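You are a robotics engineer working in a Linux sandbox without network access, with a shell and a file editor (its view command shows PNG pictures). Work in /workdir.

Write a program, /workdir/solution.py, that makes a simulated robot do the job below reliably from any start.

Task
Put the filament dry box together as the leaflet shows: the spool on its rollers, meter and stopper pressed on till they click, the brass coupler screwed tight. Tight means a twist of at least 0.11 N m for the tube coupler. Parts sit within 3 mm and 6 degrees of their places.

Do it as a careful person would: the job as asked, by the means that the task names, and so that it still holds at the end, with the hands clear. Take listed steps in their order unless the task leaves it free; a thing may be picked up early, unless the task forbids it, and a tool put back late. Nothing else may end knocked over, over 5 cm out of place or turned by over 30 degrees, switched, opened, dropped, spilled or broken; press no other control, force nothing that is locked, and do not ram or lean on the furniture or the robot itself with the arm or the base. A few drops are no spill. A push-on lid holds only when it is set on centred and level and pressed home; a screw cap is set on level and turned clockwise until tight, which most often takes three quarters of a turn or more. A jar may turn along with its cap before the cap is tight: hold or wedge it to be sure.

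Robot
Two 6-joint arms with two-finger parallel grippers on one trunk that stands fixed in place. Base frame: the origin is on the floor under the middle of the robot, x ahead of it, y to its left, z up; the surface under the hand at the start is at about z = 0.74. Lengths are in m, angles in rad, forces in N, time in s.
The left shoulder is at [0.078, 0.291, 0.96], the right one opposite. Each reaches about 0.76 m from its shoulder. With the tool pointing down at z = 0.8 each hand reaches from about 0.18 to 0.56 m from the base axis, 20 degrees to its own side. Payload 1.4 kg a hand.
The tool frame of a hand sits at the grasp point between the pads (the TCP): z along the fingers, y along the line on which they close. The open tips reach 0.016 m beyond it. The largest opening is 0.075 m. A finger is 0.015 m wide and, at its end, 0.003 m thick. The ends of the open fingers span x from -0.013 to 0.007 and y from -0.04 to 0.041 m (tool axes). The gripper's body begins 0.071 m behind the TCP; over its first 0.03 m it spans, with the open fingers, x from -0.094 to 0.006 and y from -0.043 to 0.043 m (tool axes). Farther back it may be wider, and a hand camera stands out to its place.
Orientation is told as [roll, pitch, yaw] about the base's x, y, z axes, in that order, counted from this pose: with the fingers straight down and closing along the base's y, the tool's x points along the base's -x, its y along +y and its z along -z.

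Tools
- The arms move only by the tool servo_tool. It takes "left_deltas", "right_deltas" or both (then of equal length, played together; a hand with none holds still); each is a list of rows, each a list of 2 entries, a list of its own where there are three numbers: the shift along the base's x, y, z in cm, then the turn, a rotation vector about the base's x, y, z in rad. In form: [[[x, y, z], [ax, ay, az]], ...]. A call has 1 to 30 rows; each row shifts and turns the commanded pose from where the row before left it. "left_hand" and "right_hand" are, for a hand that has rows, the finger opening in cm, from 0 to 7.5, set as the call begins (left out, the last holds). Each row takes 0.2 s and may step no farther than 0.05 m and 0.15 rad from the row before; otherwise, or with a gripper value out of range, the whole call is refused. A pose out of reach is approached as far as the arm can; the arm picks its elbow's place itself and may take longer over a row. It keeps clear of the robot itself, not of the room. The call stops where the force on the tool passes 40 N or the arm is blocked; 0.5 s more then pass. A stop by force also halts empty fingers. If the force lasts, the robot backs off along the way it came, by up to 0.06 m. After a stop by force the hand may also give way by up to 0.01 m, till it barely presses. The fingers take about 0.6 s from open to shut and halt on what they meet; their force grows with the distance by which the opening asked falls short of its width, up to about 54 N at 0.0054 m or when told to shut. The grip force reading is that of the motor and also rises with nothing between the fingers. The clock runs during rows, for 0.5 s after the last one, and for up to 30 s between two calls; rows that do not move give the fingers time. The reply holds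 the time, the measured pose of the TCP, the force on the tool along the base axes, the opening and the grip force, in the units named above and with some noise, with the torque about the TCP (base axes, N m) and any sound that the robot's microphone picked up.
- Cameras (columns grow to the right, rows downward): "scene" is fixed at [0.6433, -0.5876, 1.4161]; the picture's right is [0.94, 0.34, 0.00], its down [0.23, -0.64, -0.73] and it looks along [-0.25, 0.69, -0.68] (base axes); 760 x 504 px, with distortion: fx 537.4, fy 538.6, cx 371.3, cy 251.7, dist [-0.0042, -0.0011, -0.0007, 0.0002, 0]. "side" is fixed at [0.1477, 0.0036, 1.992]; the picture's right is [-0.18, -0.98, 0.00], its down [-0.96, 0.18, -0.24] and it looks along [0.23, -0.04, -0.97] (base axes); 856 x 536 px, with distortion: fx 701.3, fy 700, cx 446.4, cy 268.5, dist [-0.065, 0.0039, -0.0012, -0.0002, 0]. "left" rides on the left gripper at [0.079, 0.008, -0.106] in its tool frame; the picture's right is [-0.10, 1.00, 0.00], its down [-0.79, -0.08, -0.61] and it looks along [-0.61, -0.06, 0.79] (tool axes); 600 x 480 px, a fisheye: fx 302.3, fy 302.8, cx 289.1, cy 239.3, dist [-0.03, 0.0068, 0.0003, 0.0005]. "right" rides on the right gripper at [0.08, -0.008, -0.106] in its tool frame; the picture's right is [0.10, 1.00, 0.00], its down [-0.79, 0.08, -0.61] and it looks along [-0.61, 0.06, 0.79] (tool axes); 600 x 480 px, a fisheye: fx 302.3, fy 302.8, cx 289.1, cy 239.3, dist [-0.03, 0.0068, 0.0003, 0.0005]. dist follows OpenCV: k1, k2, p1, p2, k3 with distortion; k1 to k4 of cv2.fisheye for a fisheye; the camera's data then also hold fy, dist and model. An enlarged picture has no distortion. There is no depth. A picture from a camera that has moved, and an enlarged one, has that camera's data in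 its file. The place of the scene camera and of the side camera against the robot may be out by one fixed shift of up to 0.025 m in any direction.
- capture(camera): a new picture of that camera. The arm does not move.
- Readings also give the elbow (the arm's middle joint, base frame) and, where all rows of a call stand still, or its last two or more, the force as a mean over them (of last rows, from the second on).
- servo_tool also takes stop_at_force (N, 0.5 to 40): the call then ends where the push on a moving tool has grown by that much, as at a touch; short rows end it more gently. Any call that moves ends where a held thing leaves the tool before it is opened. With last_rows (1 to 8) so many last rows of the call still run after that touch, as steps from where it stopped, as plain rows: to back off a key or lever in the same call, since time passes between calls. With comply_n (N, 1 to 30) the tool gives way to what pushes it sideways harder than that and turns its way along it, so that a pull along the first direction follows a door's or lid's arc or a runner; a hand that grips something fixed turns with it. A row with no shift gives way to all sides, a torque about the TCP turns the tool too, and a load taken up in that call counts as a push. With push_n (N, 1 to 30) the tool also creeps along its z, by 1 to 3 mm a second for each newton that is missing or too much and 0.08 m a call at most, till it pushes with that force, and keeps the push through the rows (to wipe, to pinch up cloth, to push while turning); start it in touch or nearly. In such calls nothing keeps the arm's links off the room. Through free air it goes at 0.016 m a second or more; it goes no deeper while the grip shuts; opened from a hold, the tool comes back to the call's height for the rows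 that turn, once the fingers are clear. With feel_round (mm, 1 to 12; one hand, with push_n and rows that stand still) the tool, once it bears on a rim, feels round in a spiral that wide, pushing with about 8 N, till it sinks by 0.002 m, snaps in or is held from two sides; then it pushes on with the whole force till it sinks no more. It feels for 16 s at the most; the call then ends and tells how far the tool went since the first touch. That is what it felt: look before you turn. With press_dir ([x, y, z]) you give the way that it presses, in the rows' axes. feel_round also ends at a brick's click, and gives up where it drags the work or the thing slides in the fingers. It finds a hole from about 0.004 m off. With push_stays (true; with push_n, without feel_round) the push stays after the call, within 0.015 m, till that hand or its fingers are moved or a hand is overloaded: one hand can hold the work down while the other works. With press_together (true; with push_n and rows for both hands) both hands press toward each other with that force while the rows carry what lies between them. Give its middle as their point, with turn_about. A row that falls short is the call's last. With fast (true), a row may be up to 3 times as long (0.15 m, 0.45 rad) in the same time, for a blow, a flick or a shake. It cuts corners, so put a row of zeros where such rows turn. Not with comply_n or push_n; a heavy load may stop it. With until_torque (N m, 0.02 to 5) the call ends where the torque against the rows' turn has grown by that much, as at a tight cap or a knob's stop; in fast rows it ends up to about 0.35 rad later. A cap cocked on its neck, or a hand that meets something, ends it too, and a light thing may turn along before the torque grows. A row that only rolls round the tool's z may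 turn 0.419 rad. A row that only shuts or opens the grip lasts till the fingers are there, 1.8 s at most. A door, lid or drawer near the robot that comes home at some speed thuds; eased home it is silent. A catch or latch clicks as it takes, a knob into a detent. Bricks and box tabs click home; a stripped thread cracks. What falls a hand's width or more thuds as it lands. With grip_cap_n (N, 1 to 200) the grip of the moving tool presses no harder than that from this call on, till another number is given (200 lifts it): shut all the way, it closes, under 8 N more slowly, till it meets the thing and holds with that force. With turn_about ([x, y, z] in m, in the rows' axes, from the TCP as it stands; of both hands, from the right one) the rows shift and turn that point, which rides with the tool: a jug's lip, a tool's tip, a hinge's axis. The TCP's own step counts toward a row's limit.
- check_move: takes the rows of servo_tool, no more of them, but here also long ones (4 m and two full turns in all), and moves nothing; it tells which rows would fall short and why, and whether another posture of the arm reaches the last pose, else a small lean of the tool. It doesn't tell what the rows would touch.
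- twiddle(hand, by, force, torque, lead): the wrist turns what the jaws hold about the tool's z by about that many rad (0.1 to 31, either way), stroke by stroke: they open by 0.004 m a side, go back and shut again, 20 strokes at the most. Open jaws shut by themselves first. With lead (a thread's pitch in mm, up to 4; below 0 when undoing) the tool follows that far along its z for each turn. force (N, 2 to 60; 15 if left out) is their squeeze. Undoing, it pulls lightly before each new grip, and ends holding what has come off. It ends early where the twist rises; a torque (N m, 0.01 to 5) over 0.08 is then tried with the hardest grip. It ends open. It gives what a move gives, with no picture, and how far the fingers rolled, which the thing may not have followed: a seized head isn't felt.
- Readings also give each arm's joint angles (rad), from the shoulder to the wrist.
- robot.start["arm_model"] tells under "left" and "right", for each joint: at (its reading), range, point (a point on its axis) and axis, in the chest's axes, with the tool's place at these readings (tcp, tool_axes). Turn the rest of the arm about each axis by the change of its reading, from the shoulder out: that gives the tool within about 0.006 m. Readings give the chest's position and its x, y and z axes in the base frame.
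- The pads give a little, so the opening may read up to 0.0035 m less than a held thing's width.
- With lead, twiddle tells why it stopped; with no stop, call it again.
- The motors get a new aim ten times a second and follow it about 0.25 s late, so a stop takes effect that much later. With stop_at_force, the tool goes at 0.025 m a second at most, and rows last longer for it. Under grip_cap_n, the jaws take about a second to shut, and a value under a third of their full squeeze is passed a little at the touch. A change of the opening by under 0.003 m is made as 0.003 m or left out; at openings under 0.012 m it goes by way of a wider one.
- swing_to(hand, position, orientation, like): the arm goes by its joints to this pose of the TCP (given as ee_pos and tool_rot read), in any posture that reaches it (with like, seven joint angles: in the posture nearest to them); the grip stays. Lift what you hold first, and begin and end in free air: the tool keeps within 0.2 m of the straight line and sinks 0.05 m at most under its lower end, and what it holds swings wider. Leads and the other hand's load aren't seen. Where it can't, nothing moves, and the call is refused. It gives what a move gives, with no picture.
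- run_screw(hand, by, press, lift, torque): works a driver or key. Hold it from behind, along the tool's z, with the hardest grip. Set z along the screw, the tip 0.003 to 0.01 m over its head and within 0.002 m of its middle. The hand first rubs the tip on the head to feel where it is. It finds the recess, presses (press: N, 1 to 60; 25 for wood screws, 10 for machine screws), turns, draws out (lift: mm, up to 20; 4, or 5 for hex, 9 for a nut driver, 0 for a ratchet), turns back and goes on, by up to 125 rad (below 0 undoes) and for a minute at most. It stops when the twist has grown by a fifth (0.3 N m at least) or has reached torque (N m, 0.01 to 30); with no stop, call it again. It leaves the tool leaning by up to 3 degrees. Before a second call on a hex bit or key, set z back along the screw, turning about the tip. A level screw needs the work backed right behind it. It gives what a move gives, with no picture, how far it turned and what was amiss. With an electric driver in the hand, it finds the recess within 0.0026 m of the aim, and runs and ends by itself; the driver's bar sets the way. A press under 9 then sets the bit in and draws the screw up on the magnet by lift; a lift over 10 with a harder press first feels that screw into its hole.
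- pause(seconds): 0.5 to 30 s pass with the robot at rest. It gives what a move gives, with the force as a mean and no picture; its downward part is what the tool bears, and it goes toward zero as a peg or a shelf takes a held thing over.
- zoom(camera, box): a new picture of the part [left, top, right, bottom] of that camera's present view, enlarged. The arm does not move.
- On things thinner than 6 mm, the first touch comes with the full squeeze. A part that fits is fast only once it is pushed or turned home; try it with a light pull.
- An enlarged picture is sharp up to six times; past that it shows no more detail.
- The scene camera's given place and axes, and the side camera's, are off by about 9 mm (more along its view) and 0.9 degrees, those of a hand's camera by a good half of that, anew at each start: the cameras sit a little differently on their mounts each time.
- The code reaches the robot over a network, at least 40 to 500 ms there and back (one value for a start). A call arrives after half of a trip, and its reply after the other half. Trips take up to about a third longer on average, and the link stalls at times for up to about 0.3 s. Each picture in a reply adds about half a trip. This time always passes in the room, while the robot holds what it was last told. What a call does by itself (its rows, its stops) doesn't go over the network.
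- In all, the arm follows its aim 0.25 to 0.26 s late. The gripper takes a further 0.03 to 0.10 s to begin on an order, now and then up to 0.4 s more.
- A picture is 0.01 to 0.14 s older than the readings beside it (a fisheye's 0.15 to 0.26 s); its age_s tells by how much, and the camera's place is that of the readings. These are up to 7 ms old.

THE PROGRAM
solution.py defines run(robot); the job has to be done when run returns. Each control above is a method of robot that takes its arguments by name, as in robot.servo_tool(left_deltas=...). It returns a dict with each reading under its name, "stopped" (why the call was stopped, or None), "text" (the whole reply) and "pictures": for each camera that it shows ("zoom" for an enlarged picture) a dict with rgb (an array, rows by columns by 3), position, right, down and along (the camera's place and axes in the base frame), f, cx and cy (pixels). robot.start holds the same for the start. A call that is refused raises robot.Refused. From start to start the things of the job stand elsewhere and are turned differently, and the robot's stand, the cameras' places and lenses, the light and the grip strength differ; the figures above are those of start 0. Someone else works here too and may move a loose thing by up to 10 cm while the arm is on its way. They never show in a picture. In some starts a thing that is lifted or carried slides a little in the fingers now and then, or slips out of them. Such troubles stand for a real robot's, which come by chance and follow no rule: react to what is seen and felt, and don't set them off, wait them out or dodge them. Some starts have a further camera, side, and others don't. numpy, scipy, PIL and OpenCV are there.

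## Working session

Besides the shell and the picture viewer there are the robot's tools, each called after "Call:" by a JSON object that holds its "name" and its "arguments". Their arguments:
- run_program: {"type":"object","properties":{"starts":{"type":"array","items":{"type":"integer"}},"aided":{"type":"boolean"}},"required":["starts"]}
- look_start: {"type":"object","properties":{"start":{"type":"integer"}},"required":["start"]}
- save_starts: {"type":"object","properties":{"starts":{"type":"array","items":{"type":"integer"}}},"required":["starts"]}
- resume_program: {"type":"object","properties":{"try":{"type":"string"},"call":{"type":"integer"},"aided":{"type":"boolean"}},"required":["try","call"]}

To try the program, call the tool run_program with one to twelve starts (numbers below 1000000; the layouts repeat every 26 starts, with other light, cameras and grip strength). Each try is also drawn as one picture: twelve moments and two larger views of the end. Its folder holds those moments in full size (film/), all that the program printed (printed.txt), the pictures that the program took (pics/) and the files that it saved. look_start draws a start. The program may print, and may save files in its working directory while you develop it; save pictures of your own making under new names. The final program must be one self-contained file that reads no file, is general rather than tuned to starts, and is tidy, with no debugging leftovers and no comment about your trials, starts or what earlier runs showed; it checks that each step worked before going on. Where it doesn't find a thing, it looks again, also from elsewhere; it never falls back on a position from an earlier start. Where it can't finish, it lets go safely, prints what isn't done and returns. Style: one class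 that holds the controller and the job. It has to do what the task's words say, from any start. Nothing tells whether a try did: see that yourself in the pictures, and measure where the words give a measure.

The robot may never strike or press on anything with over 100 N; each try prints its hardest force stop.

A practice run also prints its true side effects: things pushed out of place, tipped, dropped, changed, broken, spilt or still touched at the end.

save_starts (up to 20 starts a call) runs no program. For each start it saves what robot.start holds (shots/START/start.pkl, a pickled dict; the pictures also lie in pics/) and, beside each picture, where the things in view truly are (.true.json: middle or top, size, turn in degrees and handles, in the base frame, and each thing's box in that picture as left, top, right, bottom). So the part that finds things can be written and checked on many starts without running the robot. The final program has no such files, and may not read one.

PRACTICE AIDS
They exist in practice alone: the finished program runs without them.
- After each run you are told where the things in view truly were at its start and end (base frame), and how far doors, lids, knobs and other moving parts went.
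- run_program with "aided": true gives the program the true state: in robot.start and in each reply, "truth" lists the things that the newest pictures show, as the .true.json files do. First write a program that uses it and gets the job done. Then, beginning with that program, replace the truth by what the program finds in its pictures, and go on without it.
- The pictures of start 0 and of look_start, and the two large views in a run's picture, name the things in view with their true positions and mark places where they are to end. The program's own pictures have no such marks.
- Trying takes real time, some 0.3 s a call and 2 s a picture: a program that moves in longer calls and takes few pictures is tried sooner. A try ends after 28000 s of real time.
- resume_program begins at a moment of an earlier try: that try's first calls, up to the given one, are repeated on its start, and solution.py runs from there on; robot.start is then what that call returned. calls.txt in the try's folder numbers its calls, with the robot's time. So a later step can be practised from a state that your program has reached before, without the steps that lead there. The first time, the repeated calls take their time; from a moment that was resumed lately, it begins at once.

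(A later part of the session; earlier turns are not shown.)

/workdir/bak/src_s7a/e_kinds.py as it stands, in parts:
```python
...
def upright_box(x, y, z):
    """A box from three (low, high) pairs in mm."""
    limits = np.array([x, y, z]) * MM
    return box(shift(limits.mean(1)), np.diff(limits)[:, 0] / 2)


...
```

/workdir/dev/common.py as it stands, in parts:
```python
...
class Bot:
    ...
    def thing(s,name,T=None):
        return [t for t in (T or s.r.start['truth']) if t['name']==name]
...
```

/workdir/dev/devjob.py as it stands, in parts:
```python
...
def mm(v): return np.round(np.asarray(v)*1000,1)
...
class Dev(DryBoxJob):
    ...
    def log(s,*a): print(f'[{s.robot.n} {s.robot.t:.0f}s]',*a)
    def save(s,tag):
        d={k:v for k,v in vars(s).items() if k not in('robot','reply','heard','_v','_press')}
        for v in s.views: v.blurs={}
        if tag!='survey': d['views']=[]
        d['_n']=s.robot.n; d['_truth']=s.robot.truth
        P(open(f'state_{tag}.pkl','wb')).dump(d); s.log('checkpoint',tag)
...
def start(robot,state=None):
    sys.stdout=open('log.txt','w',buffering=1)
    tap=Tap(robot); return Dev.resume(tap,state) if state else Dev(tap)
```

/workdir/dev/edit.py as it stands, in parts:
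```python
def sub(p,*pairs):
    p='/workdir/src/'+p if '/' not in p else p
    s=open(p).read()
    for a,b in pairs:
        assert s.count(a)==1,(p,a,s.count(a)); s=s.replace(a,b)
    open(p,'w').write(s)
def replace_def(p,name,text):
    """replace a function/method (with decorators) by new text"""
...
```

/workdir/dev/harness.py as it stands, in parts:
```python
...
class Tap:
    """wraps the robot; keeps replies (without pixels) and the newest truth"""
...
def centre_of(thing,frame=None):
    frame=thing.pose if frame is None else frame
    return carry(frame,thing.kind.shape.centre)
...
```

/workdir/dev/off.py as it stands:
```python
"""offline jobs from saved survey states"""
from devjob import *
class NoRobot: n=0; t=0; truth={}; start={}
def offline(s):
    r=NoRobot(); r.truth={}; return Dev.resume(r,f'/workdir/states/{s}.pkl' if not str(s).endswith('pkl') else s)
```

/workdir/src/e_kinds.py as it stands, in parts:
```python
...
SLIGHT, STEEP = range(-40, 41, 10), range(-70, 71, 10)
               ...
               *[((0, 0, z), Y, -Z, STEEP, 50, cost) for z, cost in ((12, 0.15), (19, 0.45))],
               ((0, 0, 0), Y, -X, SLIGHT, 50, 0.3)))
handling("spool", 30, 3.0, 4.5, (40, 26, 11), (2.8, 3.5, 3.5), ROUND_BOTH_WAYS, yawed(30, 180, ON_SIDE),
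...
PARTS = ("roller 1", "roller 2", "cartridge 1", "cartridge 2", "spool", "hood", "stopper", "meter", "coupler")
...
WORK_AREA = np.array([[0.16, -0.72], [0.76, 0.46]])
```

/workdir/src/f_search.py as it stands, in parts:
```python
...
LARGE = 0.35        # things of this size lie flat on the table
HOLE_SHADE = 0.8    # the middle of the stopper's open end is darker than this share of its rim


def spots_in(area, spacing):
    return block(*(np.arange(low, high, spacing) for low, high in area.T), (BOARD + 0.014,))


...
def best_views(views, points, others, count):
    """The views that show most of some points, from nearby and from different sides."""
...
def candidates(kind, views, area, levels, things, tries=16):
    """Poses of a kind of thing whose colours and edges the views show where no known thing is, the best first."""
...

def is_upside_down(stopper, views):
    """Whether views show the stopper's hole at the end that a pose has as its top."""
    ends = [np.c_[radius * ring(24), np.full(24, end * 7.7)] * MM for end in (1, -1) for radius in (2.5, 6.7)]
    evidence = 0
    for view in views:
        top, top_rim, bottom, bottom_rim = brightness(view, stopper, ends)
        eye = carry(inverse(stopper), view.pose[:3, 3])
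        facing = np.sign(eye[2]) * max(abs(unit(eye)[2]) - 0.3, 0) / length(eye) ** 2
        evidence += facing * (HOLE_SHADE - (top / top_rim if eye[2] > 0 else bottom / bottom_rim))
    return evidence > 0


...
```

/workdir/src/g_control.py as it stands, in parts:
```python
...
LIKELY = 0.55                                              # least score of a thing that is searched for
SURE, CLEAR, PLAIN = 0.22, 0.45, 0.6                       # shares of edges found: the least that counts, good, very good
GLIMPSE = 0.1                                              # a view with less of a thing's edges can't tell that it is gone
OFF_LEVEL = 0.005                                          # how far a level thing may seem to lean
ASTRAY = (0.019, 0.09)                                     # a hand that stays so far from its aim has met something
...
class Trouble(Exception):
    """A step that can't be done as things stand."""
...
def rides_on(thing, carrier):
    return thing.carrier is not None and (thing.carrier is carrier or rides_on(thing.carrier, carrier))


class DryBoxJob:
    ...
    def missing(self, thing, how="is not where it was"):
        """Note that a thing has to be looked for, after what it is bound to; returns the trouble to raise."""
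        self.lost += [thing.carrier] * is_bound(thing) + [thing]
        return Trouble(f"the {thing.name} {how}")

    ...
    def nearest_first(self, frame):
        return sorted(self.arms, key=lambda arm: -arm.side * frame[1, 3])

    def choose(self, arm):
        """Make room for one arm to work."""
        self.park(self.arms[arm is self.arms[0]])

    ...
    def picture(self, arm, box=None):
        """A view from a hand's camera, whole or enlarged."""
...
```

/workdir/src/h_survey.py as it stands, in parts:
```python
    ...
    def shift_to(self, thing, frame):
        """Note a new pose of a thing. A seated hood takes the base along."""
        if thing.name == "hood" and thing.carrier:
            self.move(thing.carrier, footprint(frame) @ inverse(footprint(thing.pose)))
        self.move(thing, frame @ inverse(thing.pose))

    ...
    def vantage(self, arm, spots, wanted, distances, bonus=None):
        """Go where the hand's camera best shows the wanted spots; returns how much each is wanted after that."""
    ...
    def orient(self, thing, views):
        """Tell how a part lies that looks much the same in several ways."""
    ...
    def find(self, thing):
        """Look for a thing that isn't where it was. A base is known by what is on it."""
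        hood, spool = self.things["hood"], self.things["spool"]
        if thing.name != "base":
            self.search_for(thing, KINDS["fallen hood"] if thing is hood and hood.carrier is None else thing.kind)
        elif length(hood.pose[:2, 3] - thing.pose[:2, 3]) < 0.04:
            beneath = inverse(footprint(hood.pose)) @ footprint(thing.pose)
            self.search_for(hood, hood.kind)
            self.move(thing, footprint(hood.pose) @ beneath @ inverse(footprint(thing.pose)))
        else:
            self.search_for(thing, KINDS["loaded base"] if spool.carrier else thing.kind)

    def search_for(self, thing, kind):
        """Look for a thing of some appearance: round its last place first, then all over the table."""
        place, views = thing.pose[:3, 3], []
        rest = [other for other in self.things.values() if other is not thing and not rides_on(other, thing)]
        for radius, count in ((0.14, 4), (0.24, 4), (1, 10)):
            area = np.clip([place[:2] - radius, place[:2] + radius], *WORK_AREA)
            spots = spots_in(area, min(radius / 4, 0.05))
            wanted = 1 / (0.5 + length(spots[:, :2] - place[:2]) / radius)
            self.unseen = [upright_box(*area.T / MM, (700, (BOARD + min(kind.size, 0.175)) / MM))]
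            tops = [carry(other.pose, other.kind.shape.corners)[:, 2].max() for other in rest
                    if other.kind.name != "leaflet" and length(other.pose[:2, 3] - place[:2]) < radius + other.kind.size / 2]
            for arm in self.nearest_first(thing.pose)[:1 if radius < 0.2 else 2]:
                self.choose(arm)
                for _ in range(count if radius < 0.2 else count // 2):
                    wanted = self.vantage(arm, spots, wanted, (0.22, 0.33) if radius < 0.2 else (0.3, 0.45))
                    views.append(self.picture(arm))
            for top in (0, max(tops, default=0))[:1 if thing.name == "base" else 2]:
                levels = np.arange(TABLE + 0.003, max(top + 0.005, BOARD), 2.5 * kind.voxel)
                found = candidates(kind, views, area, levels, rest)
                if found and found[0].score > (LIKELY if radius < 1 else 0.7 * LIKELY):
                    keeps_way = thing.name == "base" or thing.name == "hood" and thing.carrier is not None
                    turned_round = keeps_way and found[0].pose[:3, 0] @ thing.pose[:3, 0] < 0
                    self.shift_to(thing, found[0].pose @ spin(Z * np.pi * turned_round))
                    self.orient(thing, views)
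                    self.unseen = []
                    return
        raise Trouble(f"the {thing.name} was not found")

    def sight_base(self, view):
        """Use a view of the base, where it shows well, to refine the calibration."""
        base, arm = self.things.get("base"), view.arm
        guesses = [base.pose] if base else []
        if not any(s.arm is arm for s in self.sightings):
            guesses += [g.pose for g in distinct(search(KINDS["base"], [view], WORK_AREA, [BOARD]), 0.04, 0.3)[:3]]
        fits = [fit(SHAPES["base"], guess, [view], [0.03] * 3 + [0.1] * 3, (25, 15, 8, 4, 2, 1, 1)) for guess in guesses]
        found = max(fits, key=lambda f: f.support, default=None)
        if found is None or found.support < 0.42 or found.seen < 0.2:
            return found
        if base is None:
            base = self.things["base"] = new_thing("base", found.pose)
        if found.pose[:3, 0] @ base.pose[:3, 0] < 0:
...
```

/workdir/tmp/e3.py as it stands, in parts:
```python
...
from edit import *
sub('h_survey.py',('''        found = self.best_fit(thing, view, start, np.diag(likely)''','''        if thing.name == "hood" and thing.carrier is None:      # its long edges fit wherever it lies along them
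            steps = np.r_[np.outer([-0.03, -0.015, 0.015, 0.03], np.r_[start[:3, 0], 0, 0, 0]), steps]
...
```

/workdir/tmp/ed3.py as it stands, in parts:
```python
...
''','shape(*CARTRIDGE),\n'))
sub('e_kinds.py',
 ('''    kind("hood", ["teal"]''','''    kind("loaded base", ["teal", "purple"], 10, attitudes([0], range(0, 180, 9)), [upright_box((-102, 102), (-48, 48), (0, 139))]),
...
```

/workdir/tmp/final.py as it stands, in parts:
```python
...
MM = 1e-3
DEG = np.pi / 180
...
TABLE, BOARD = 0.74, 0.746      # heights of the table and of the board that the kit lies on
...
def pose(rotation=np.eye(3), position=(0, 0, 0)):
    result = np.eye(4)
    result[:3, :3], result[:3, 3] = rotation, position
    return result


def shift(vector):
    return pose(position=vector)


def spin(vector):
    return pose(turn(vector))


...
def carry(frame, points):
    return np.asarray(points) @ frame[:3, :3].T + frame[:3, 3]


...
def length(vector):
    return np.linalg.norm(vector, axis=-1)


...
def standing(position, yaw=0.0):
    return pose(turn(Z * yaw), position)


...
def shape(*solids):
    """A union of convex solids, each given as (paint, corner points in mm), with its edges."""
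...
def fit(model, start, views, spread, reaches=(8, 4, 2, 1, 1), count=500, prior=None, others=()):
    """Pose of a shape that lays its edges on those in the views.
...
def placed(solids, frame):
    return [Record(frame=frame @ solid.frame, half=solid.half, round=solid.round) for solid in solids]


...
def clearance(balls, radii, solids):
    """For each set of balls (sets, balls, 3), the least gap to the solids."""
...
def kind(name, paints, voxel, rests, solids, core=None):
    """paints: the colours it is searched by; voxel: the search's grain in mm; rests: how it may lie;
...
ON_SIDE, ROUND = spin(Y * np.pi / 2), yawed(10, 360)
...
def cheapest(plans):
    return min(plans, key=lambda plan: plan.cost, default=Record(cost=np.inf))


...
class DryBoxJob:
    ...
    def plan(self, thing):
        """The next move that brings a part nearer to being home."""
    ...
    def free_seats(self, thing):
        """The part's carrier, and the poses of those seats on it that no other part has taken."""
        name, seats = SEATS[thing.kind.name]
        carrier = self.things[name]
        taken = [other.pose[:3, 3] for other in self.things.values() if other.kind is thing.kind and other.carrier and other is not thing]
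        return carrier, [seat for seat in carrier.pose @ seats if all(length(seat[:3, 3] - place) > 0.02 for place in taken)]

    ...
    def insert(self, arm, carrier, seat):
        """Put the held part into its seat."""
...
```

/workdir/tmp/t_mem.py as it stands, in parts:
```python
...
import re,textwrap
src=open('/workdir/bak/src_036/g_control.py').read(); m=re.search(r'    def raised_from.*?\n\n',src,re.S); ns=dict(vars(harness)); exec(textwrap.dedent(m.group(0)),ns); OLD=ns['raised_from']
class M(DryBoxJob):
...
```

View /workdir/tmp/m.png

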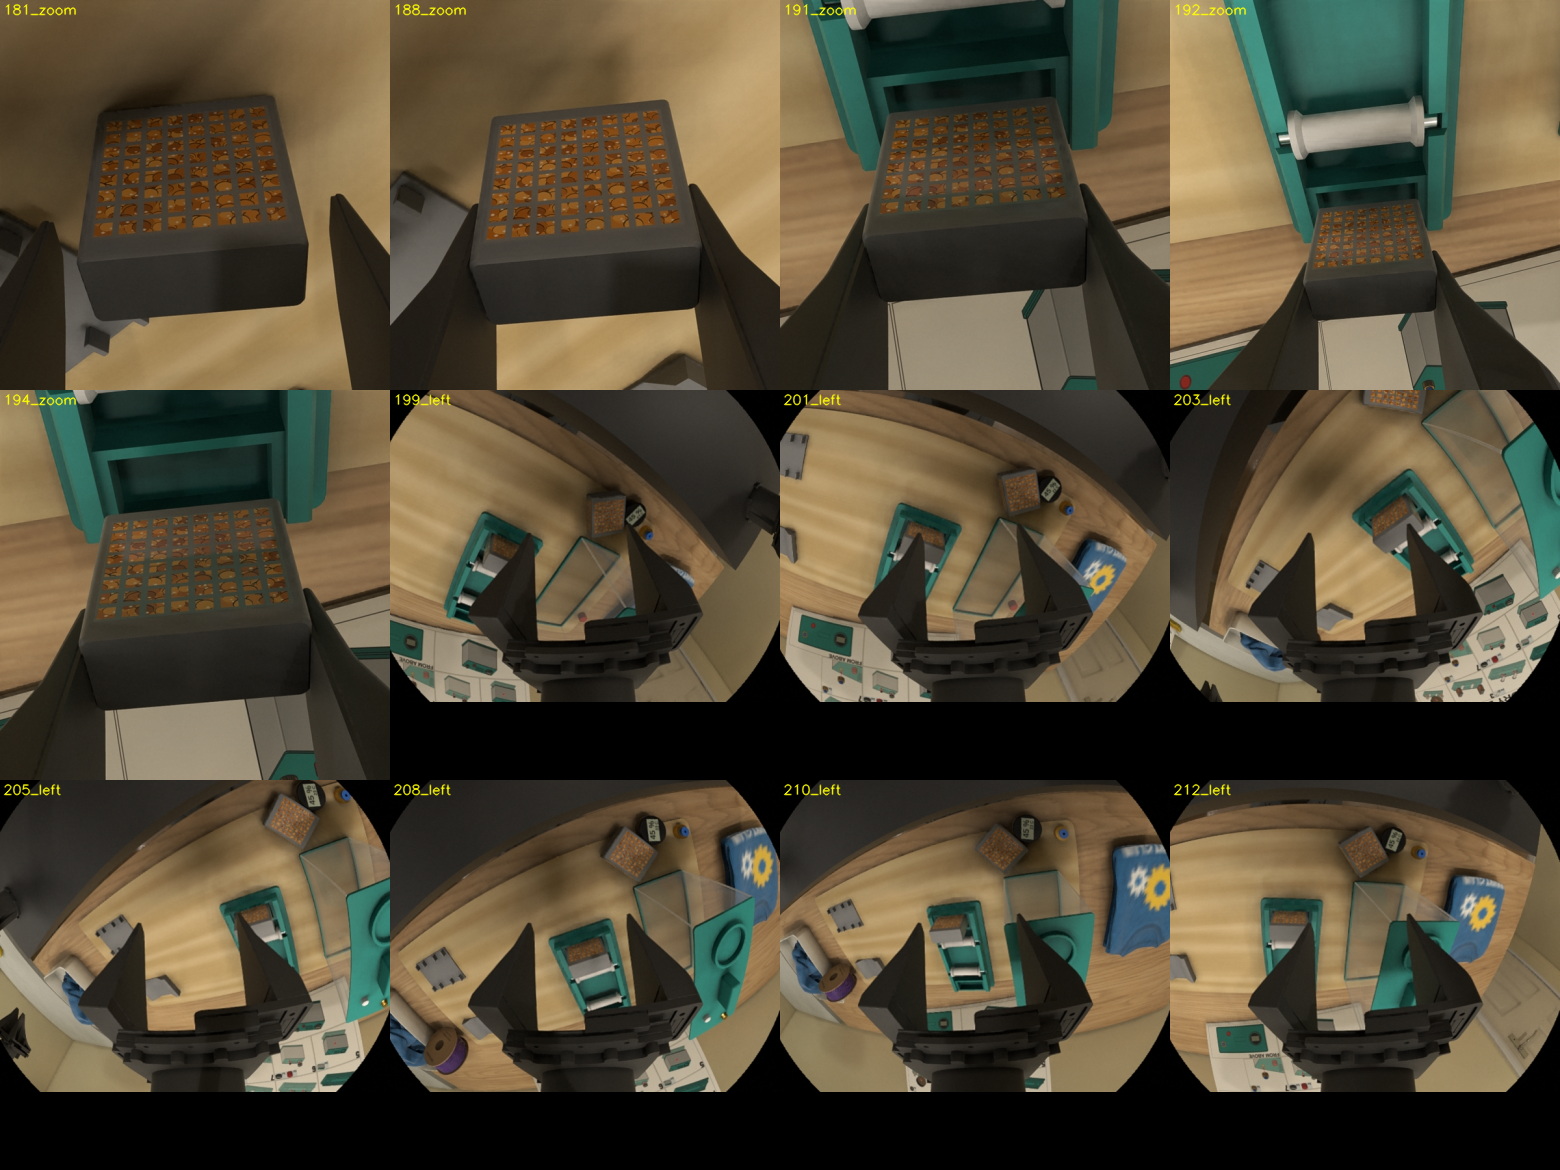

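```bash
cd /workdir; cat > tmp/t122.py <<'EOF'
import sys; sys.path[:0]=['/workdir/dev','/workdir/tmp']
from off import *
job=offline(18); job.lost=[]; T=job.things
print({n:mm(centre_of(t)).round().tolist() for n,t in T.items()})
off=centre_of(T['base'])-[.402,.027,.76]; off[2]=0
near=min(('cartridge 1','cartridge 2'),key=lambda n:-T[n].pose[1,3]); far='cartridge 2' if near=='cartridge 1' else 'cartridge 1'
for name in ('roller 1','roller 2',near):
    t=T[name]; c,s=job.free_seats(t); t.pose=min(s,key=lambda p:p[0,3]); t.carrier=c
c=T[far]; M0=T['meter'].pose
for yaw in(-40,50):
  c.pose=standing(np.array([.228,.138,.757])+off,yaw*DEG)@ON_SIDE
  for tag,M in(('stale',M0),('true',shift([-.014,.023,0])@M0)):
    T['meter'].pose=M
    ov=clearance(carry(c.pose,c.kind.core)[None],np.zeros(30),placed(T['meter'].kind.solids,M))[0]
    job.fetching=lambda: cheapest([]); t0=time.time()
    try: p=job.plan(c); r=f'{p.thing.name} {p.arm.name} {p.cost:.1f} {p.carrier.name} w{p.width*1000:.0f}'
    except Trouble: r='NONE'; job.lost=[]
    print(yaw,tag,'overlap',mm(ov),r,round(time.time()-t0))
EOF
OMP_NUM_THREADS=1 python3 tmp/t122.py; sed -n '/^def fit(/,/^$/p' src/b_fit.py | head -70
```

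```text
{'base': [406.0, 31.0, 760.0], 'hood': [379.0, 176.0, 829.0], 'leaflet': [663.0, -24.0, 872.0], 'spool': [434.0, -363.0, 801.0], 'basket': [394.0, -541.0, 771.0], 'meter': [224.0, 159.0, 756.0], 'stopper': [434.0, 242.0, 754.0], 'coupler': [223.0, 232.0, 756.0], 'roller 1': [358.0, -206.0, 758.0], 'roller 2': [245.0, -319.0, 754.0], 'cartridge 1': [251.0, 78.0, 776.0], 'cartridge 2': [267.0, -116.0, 778.0]}
-40 stale overlap -6.8 coupler left 7.7 board w22 49
-40 true overlap -0.8 coupler left 7.7 board w22 46
50 stale overlap -6.9 NONE 12
50 true overlap 3.1 NONE 12
def fit(model, start, views, spread, reaches=(8, 4, 2, 1, 1), count=500, prior=None, others=()):
    """Pose of a shape that lays its edges on those in the views.
```

```bash
cd /workdir; sed -n '/^def fit(/,/^def [a-z]/p' src/b_fit.py | head -60; grep -n "cartridge" src/c_models.py
```

```text
def fit(model, start, views, spread, reaches=(8, 4, 2, 1, 1), count=500, prior=None, others=()):
    """Pose of a shape that lays its edges on those in the views.

    spread is the uncertainty of the prior pose (start, unless given) as six standard deviations or as a covariance;
    reaches are the search widths in mm. The result's support is the share of the expected edges that was found.
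    """
    prior = start if prior is None else prior
    spread = np.asarray(spread, float)
    stiffness = np.diag(spread ** -2) if spread.ndim == 1 else np.linalg.inv(spread)
    frame, found, normal = start, [], stiffness
    for reach in np.array(reaches) * MM:
        found, independent = [], 60 * min(1.0, MM / reach)
        for view in views:
            pixel = length(carry(frame, model.centre) - view.pose[:3, 3]) / view.lens["f"]
            edges = visible_edges(model, frame, view, max(1.3 * pixel, 0.12 * reach, 0.3 * MM), count, others)
            if len(edges.points) >= 8:
                found.append((edges, match_edges(edges, frame, view, reach), view, max(0.2 * reach, 0.5 * pixel)))
        for _ in range(4):
            normal, pull = stiffness.copy(), stiffness @ between(frame, prior)
            for edges, matches, view, sigma in found:
                gaps = edge_gaps(edges, matches, frame, view)
                slopes = np.stack([gaps - edge_gaps(edges, matches, nudged(frame, 1e-5 * e), view) for e in np.eye(6)], 1) / 1e-5
                weight = matches.score / (1 + (gaps / (1.5 * sigma)) ** 2) / sigma ** 2 * independent / count
                normal += slopes.T @ (slopes * weight[:, None])
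                pull += slopes.T @ (gaps * weight)
            frame = nudged(frame, np.linalg.solve(normal, pull))
    hits = [m.score * (np.abs(edge_gaps(e, m, frame, v)) < max(2 * sigma, 0.5 * MM)) for e, m, v, sigma in found]
    explained = sum(distinct_length(matches, each) for (_, matches, _, _), each in zip(found, hits))
    hits = np.concatenate(hits) if hits else np.zeros(0)
    return Record(pose=frame, support=hits.sum() / (len(hits) + 0.04 * count), seen=len(hits) / count, explained=explained)

64:    "cartridge": shape(*CARTRIDGE),
```

```bash
cd /workdir; cat > tmp/e4.py <<'EOF'
import sys; sys.path.insert(0,'/workdir/dev')
from edit import *
replace_def('h_survey.py','search_for','''
    def search_for(self, thing, kind):
        """Look for a thing of some appearance: round its last place first, then all over the table.

        It may have pushed loose parts aside, so those that the views don't show in their places are looked for as well.
        """
        place, views = thing.pose[:3, 3], []
        for radius, count in ((0.14, 4), (0.24, 4), (1, 10)):
            area = np.clip([place[:2] - radius, place[:2] + radius], *WORK_AREA)
            spots = spots_in(area, min(radius / 4, 0.05))
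            wanted = 1 / (0.5 + length(spots[:, :2] - place[:2]) / radius)
            self.unseen = [upright_box(*area.T / MM, (700, (BOARD + min(kind.size, 0.175)) / MM))]
            for arm in self.nearest_first(thing.pose)[:1 if radius < 0.2 else 2]:
                self.choose(arm)
                for _ in range(count if radius < 0.2 else count // 2):
                    wanted = self.vantage(arm, spots, wanted, (0.22, 0.33) if radius < 0.2 else (0.3, 0.45))
                    views.append(self.picture(arm))
            strays = [other for other in self.things.values() if other is not thing and other.name in PARTS
                      and other.carrier is None and is_gone(other, views, self.others(other, thing))]
            if self.spot(thing, kind, views, area, LIKELY if radius < 1 else 0.7 * LIKELY, strays):
                for k, stray in enumerate(strays):
                    self.spot(stray, stray.kind, views, area, LIKELY, strays[k:])
                self.unseen = []
                return
        raise Trouble(f"the {thing.name} was not found")

    def spot(self, thing, kind, views, area, least, strays):
        """Take a thing's pose from views that show it in an area, on the table or on other things; returns whether they do."""
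        known = [other for other in self.things.values()
                 if all(other is not each for each in (thing, *strays)) and not rides_on(other, thing)]
        tops = [carry(other.pose, other.kind.shape.corners)[:, 2].max() for other in known if other.kind.name != "leaflet"
                and length(other.pose[:2, 3] - np.clip(other.pose[:2, 3], *area)) < other.kind.size / 2]
        for top in (0, max(tops, default=0))[:1 if thing.name == "base" else 2]:
            found = candidates(kind, views, area, np.arange(TABLE + 0.003, max(top + 0.005, BOARD), 2.5 * kind.voxel), known)
            if found and found[0].score > least:
                keeps_way = thing.name == "base" or thing.name == "hood" and thing.carrier is not None
                turned_round = keeps_way and found[0].pose[:3, 0] @ thing.pose[:3, 0] < 0
                self.shift_to(thing, found[0].pose @ spin(Z * np.pi * turned_round))
                self.orient(thing, views)
                return True
        return False
''')
replace_def('h_survey.py','others','''
    def others(self, *things):
        """The shapes and poses of all things but some."""
        return [(other.kind.shape, other.pose) for other in self.things.values() if all(other is not thing for thing in things)]
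''')
sub('f_search.py',('''def is_upside_down(''','''def is_gone(thing, views, others):
    """Whether views show a thing's place, but not the thing."""
    chosen = best_views(views, carry(thing.pose, thing.kind.core), others, 4)
    found = fit(thing.kind.shape, thing.pose, chosen, np.repeat([0.003, 0.05], 3), (5, 3, 2.5), 160, others=others)
    return found.seen > GLIMPSE and found.support < 1.3 * SURE


def is_upside_down('''),
('''HOLE_SHADE = 0.8    # the middle of the stopper's open end is darker than this share of its rim
''','''HOLE_SHADE = 0.8    # the middle of the stopper's open end is darker than this share of its rim
GLIMPSE = 0.1       # a view with less of a thing's edges can't tell that it is gone
SURE, CLEAR, PLAIN = 0.22, 0.45, 0.6        # shares of edges found: the least that counts, good, very good
'''))
sub('g_control.py',('''SURE, CLEAR, PLAIN = 0.22, 0.45, 0.6                       # shares of edges found: the least that counts, good, very good
GLIMPSE = 0.1                                              # a view with less of a thing's edges can't tell that it is gone
''',''))
sub('e_kinds.py',('''               ((0, 0, 0), Y, -X, SLIGHT, 50, 0.3)))''','''               ((0, 0, 0), Y, -X, SLIGHT, 50, 0.3), ((0, 0, 0), Z, -X, SLIGHT, 58, 0.6)))'''))
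EOF
python3 tmp/e4.py; grep -n "^CARTRIDGE" -A4 src/c_models.py; OMP_NUM_THREADS=1 python3 tmp/t122.py | tail -4
cat > bak/sol_drops.py <<'EOF'
import sys; sys.path.insert(0,'/workdir/dev')
from devjob import *
_gone=harness.is_gone
def gone(thing,*a):
    r=_gone(thing,*a)
    if r: print('    STRAY',thing.name,f'{LAST[0].support:.2f} {LAST[0].seen:.2f}')
    return r
harness.is_gone=gone
class T(Dev):
    """lets every part fall once on its way, to try the recovery"""
    def survey(s):
        super().survey(); s.save('survey'); s.dropped=set(); s.dice=np.random.default_rng(int(s.robot.start['pictures']['left']['rgb'].sum()))
    def drive(s,arm,path,*a,**k):
        t=arm.held
        if t is not None and sys._getframe(1).f_code.co_name=='travel' and t.name not in s.dropped:
            s.dropped.add(t.name); path=np.array(path)
            n=max(2,int(len(path)*s.dice.uniform(.15,.45 if t.name in('hood','spool') else .85)))
            super().drive(arm,path[:n],*a,**k); s.log('DROP',t.name,mm(centre_of(t)).round()); arm.held=None; arm.load=0.
            super().drive(arm,path[n:n+2] if len(path)>n else path[-1:],**{arm.name+'_hand':min(arm.opening*100+1.5,7.5)})
            raise s.missing(t,'was let fall')
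        return super().drive(arm,path,*a,**k)
    def plan(s,thing):
        try: return super().plan(thing)
        except Trouble: s.save('noplan%d'%s.robot.n); raise
    def find(s,thing):
        s.save('find%d'%s.robot.n); super().find(thing)
    def screw(s,arm):
        return True
    @contextlib.contextmanager
    def trying(s):
        with super().trying():
            try: yield
            except ValueError: traceback.print_exc(file=sys.stdout); raise
def run(robot):
    sys.stdout=open('log.txt','w',buffering=1)
    job=T(Tap(robot))
    try: job.run()
    except Exception: traceback.print_exc(file=sys.stdout)
    finally: job.robot.save(); job.save('end'); print('CPU',time.process_time())
EOF
ls -la runs/039_start1/state_hood416.pkl; grep -n "ATTEMPTS" src/*.py | cut -c1-90
```

```text
45:CARTRIDGE = [("grey", np.r_[slab(11, 25, 2, (-27.8, 27.8)), slab(9.8, 23.8, 1, (-29, 29))]),
46-             ("granule", block((-11.05, 11.05), (-21.4, 21.4), (-22.1, 22.1))),
47-             ("granule", block((-7.25, 7.25), (-25.05, 25.05), (-22.1, 22.1)))]
48-LEAFLET_SLANT = 30 * DEG
49-SHAPES = {
-40 stale overlap -6.8 coupler left 7.7 board w22 42
-40 true overlap -0.8 coupler left 7.7 board w22 40
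50 stale overlap -6.9 coupler left 8.0 board w22 40
50 true overlap 3.1 coupler left 8.0 board w22 45
-rw-r--r-- 1 agent agent 590295 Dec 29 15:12 runs/039_start1/state_hood416.pkl
src/g_control.py:12:ATTEMPTS = 10                                              # for each 
src/j_job.py:230:            if attempts == ATTEMPTS:
```

```bash
cd /workdir; cp bak/sol_drops.py solution.py; mkdir -p bak/src_041; cp src/* bak/src_041/
```

```text
(no output)
```

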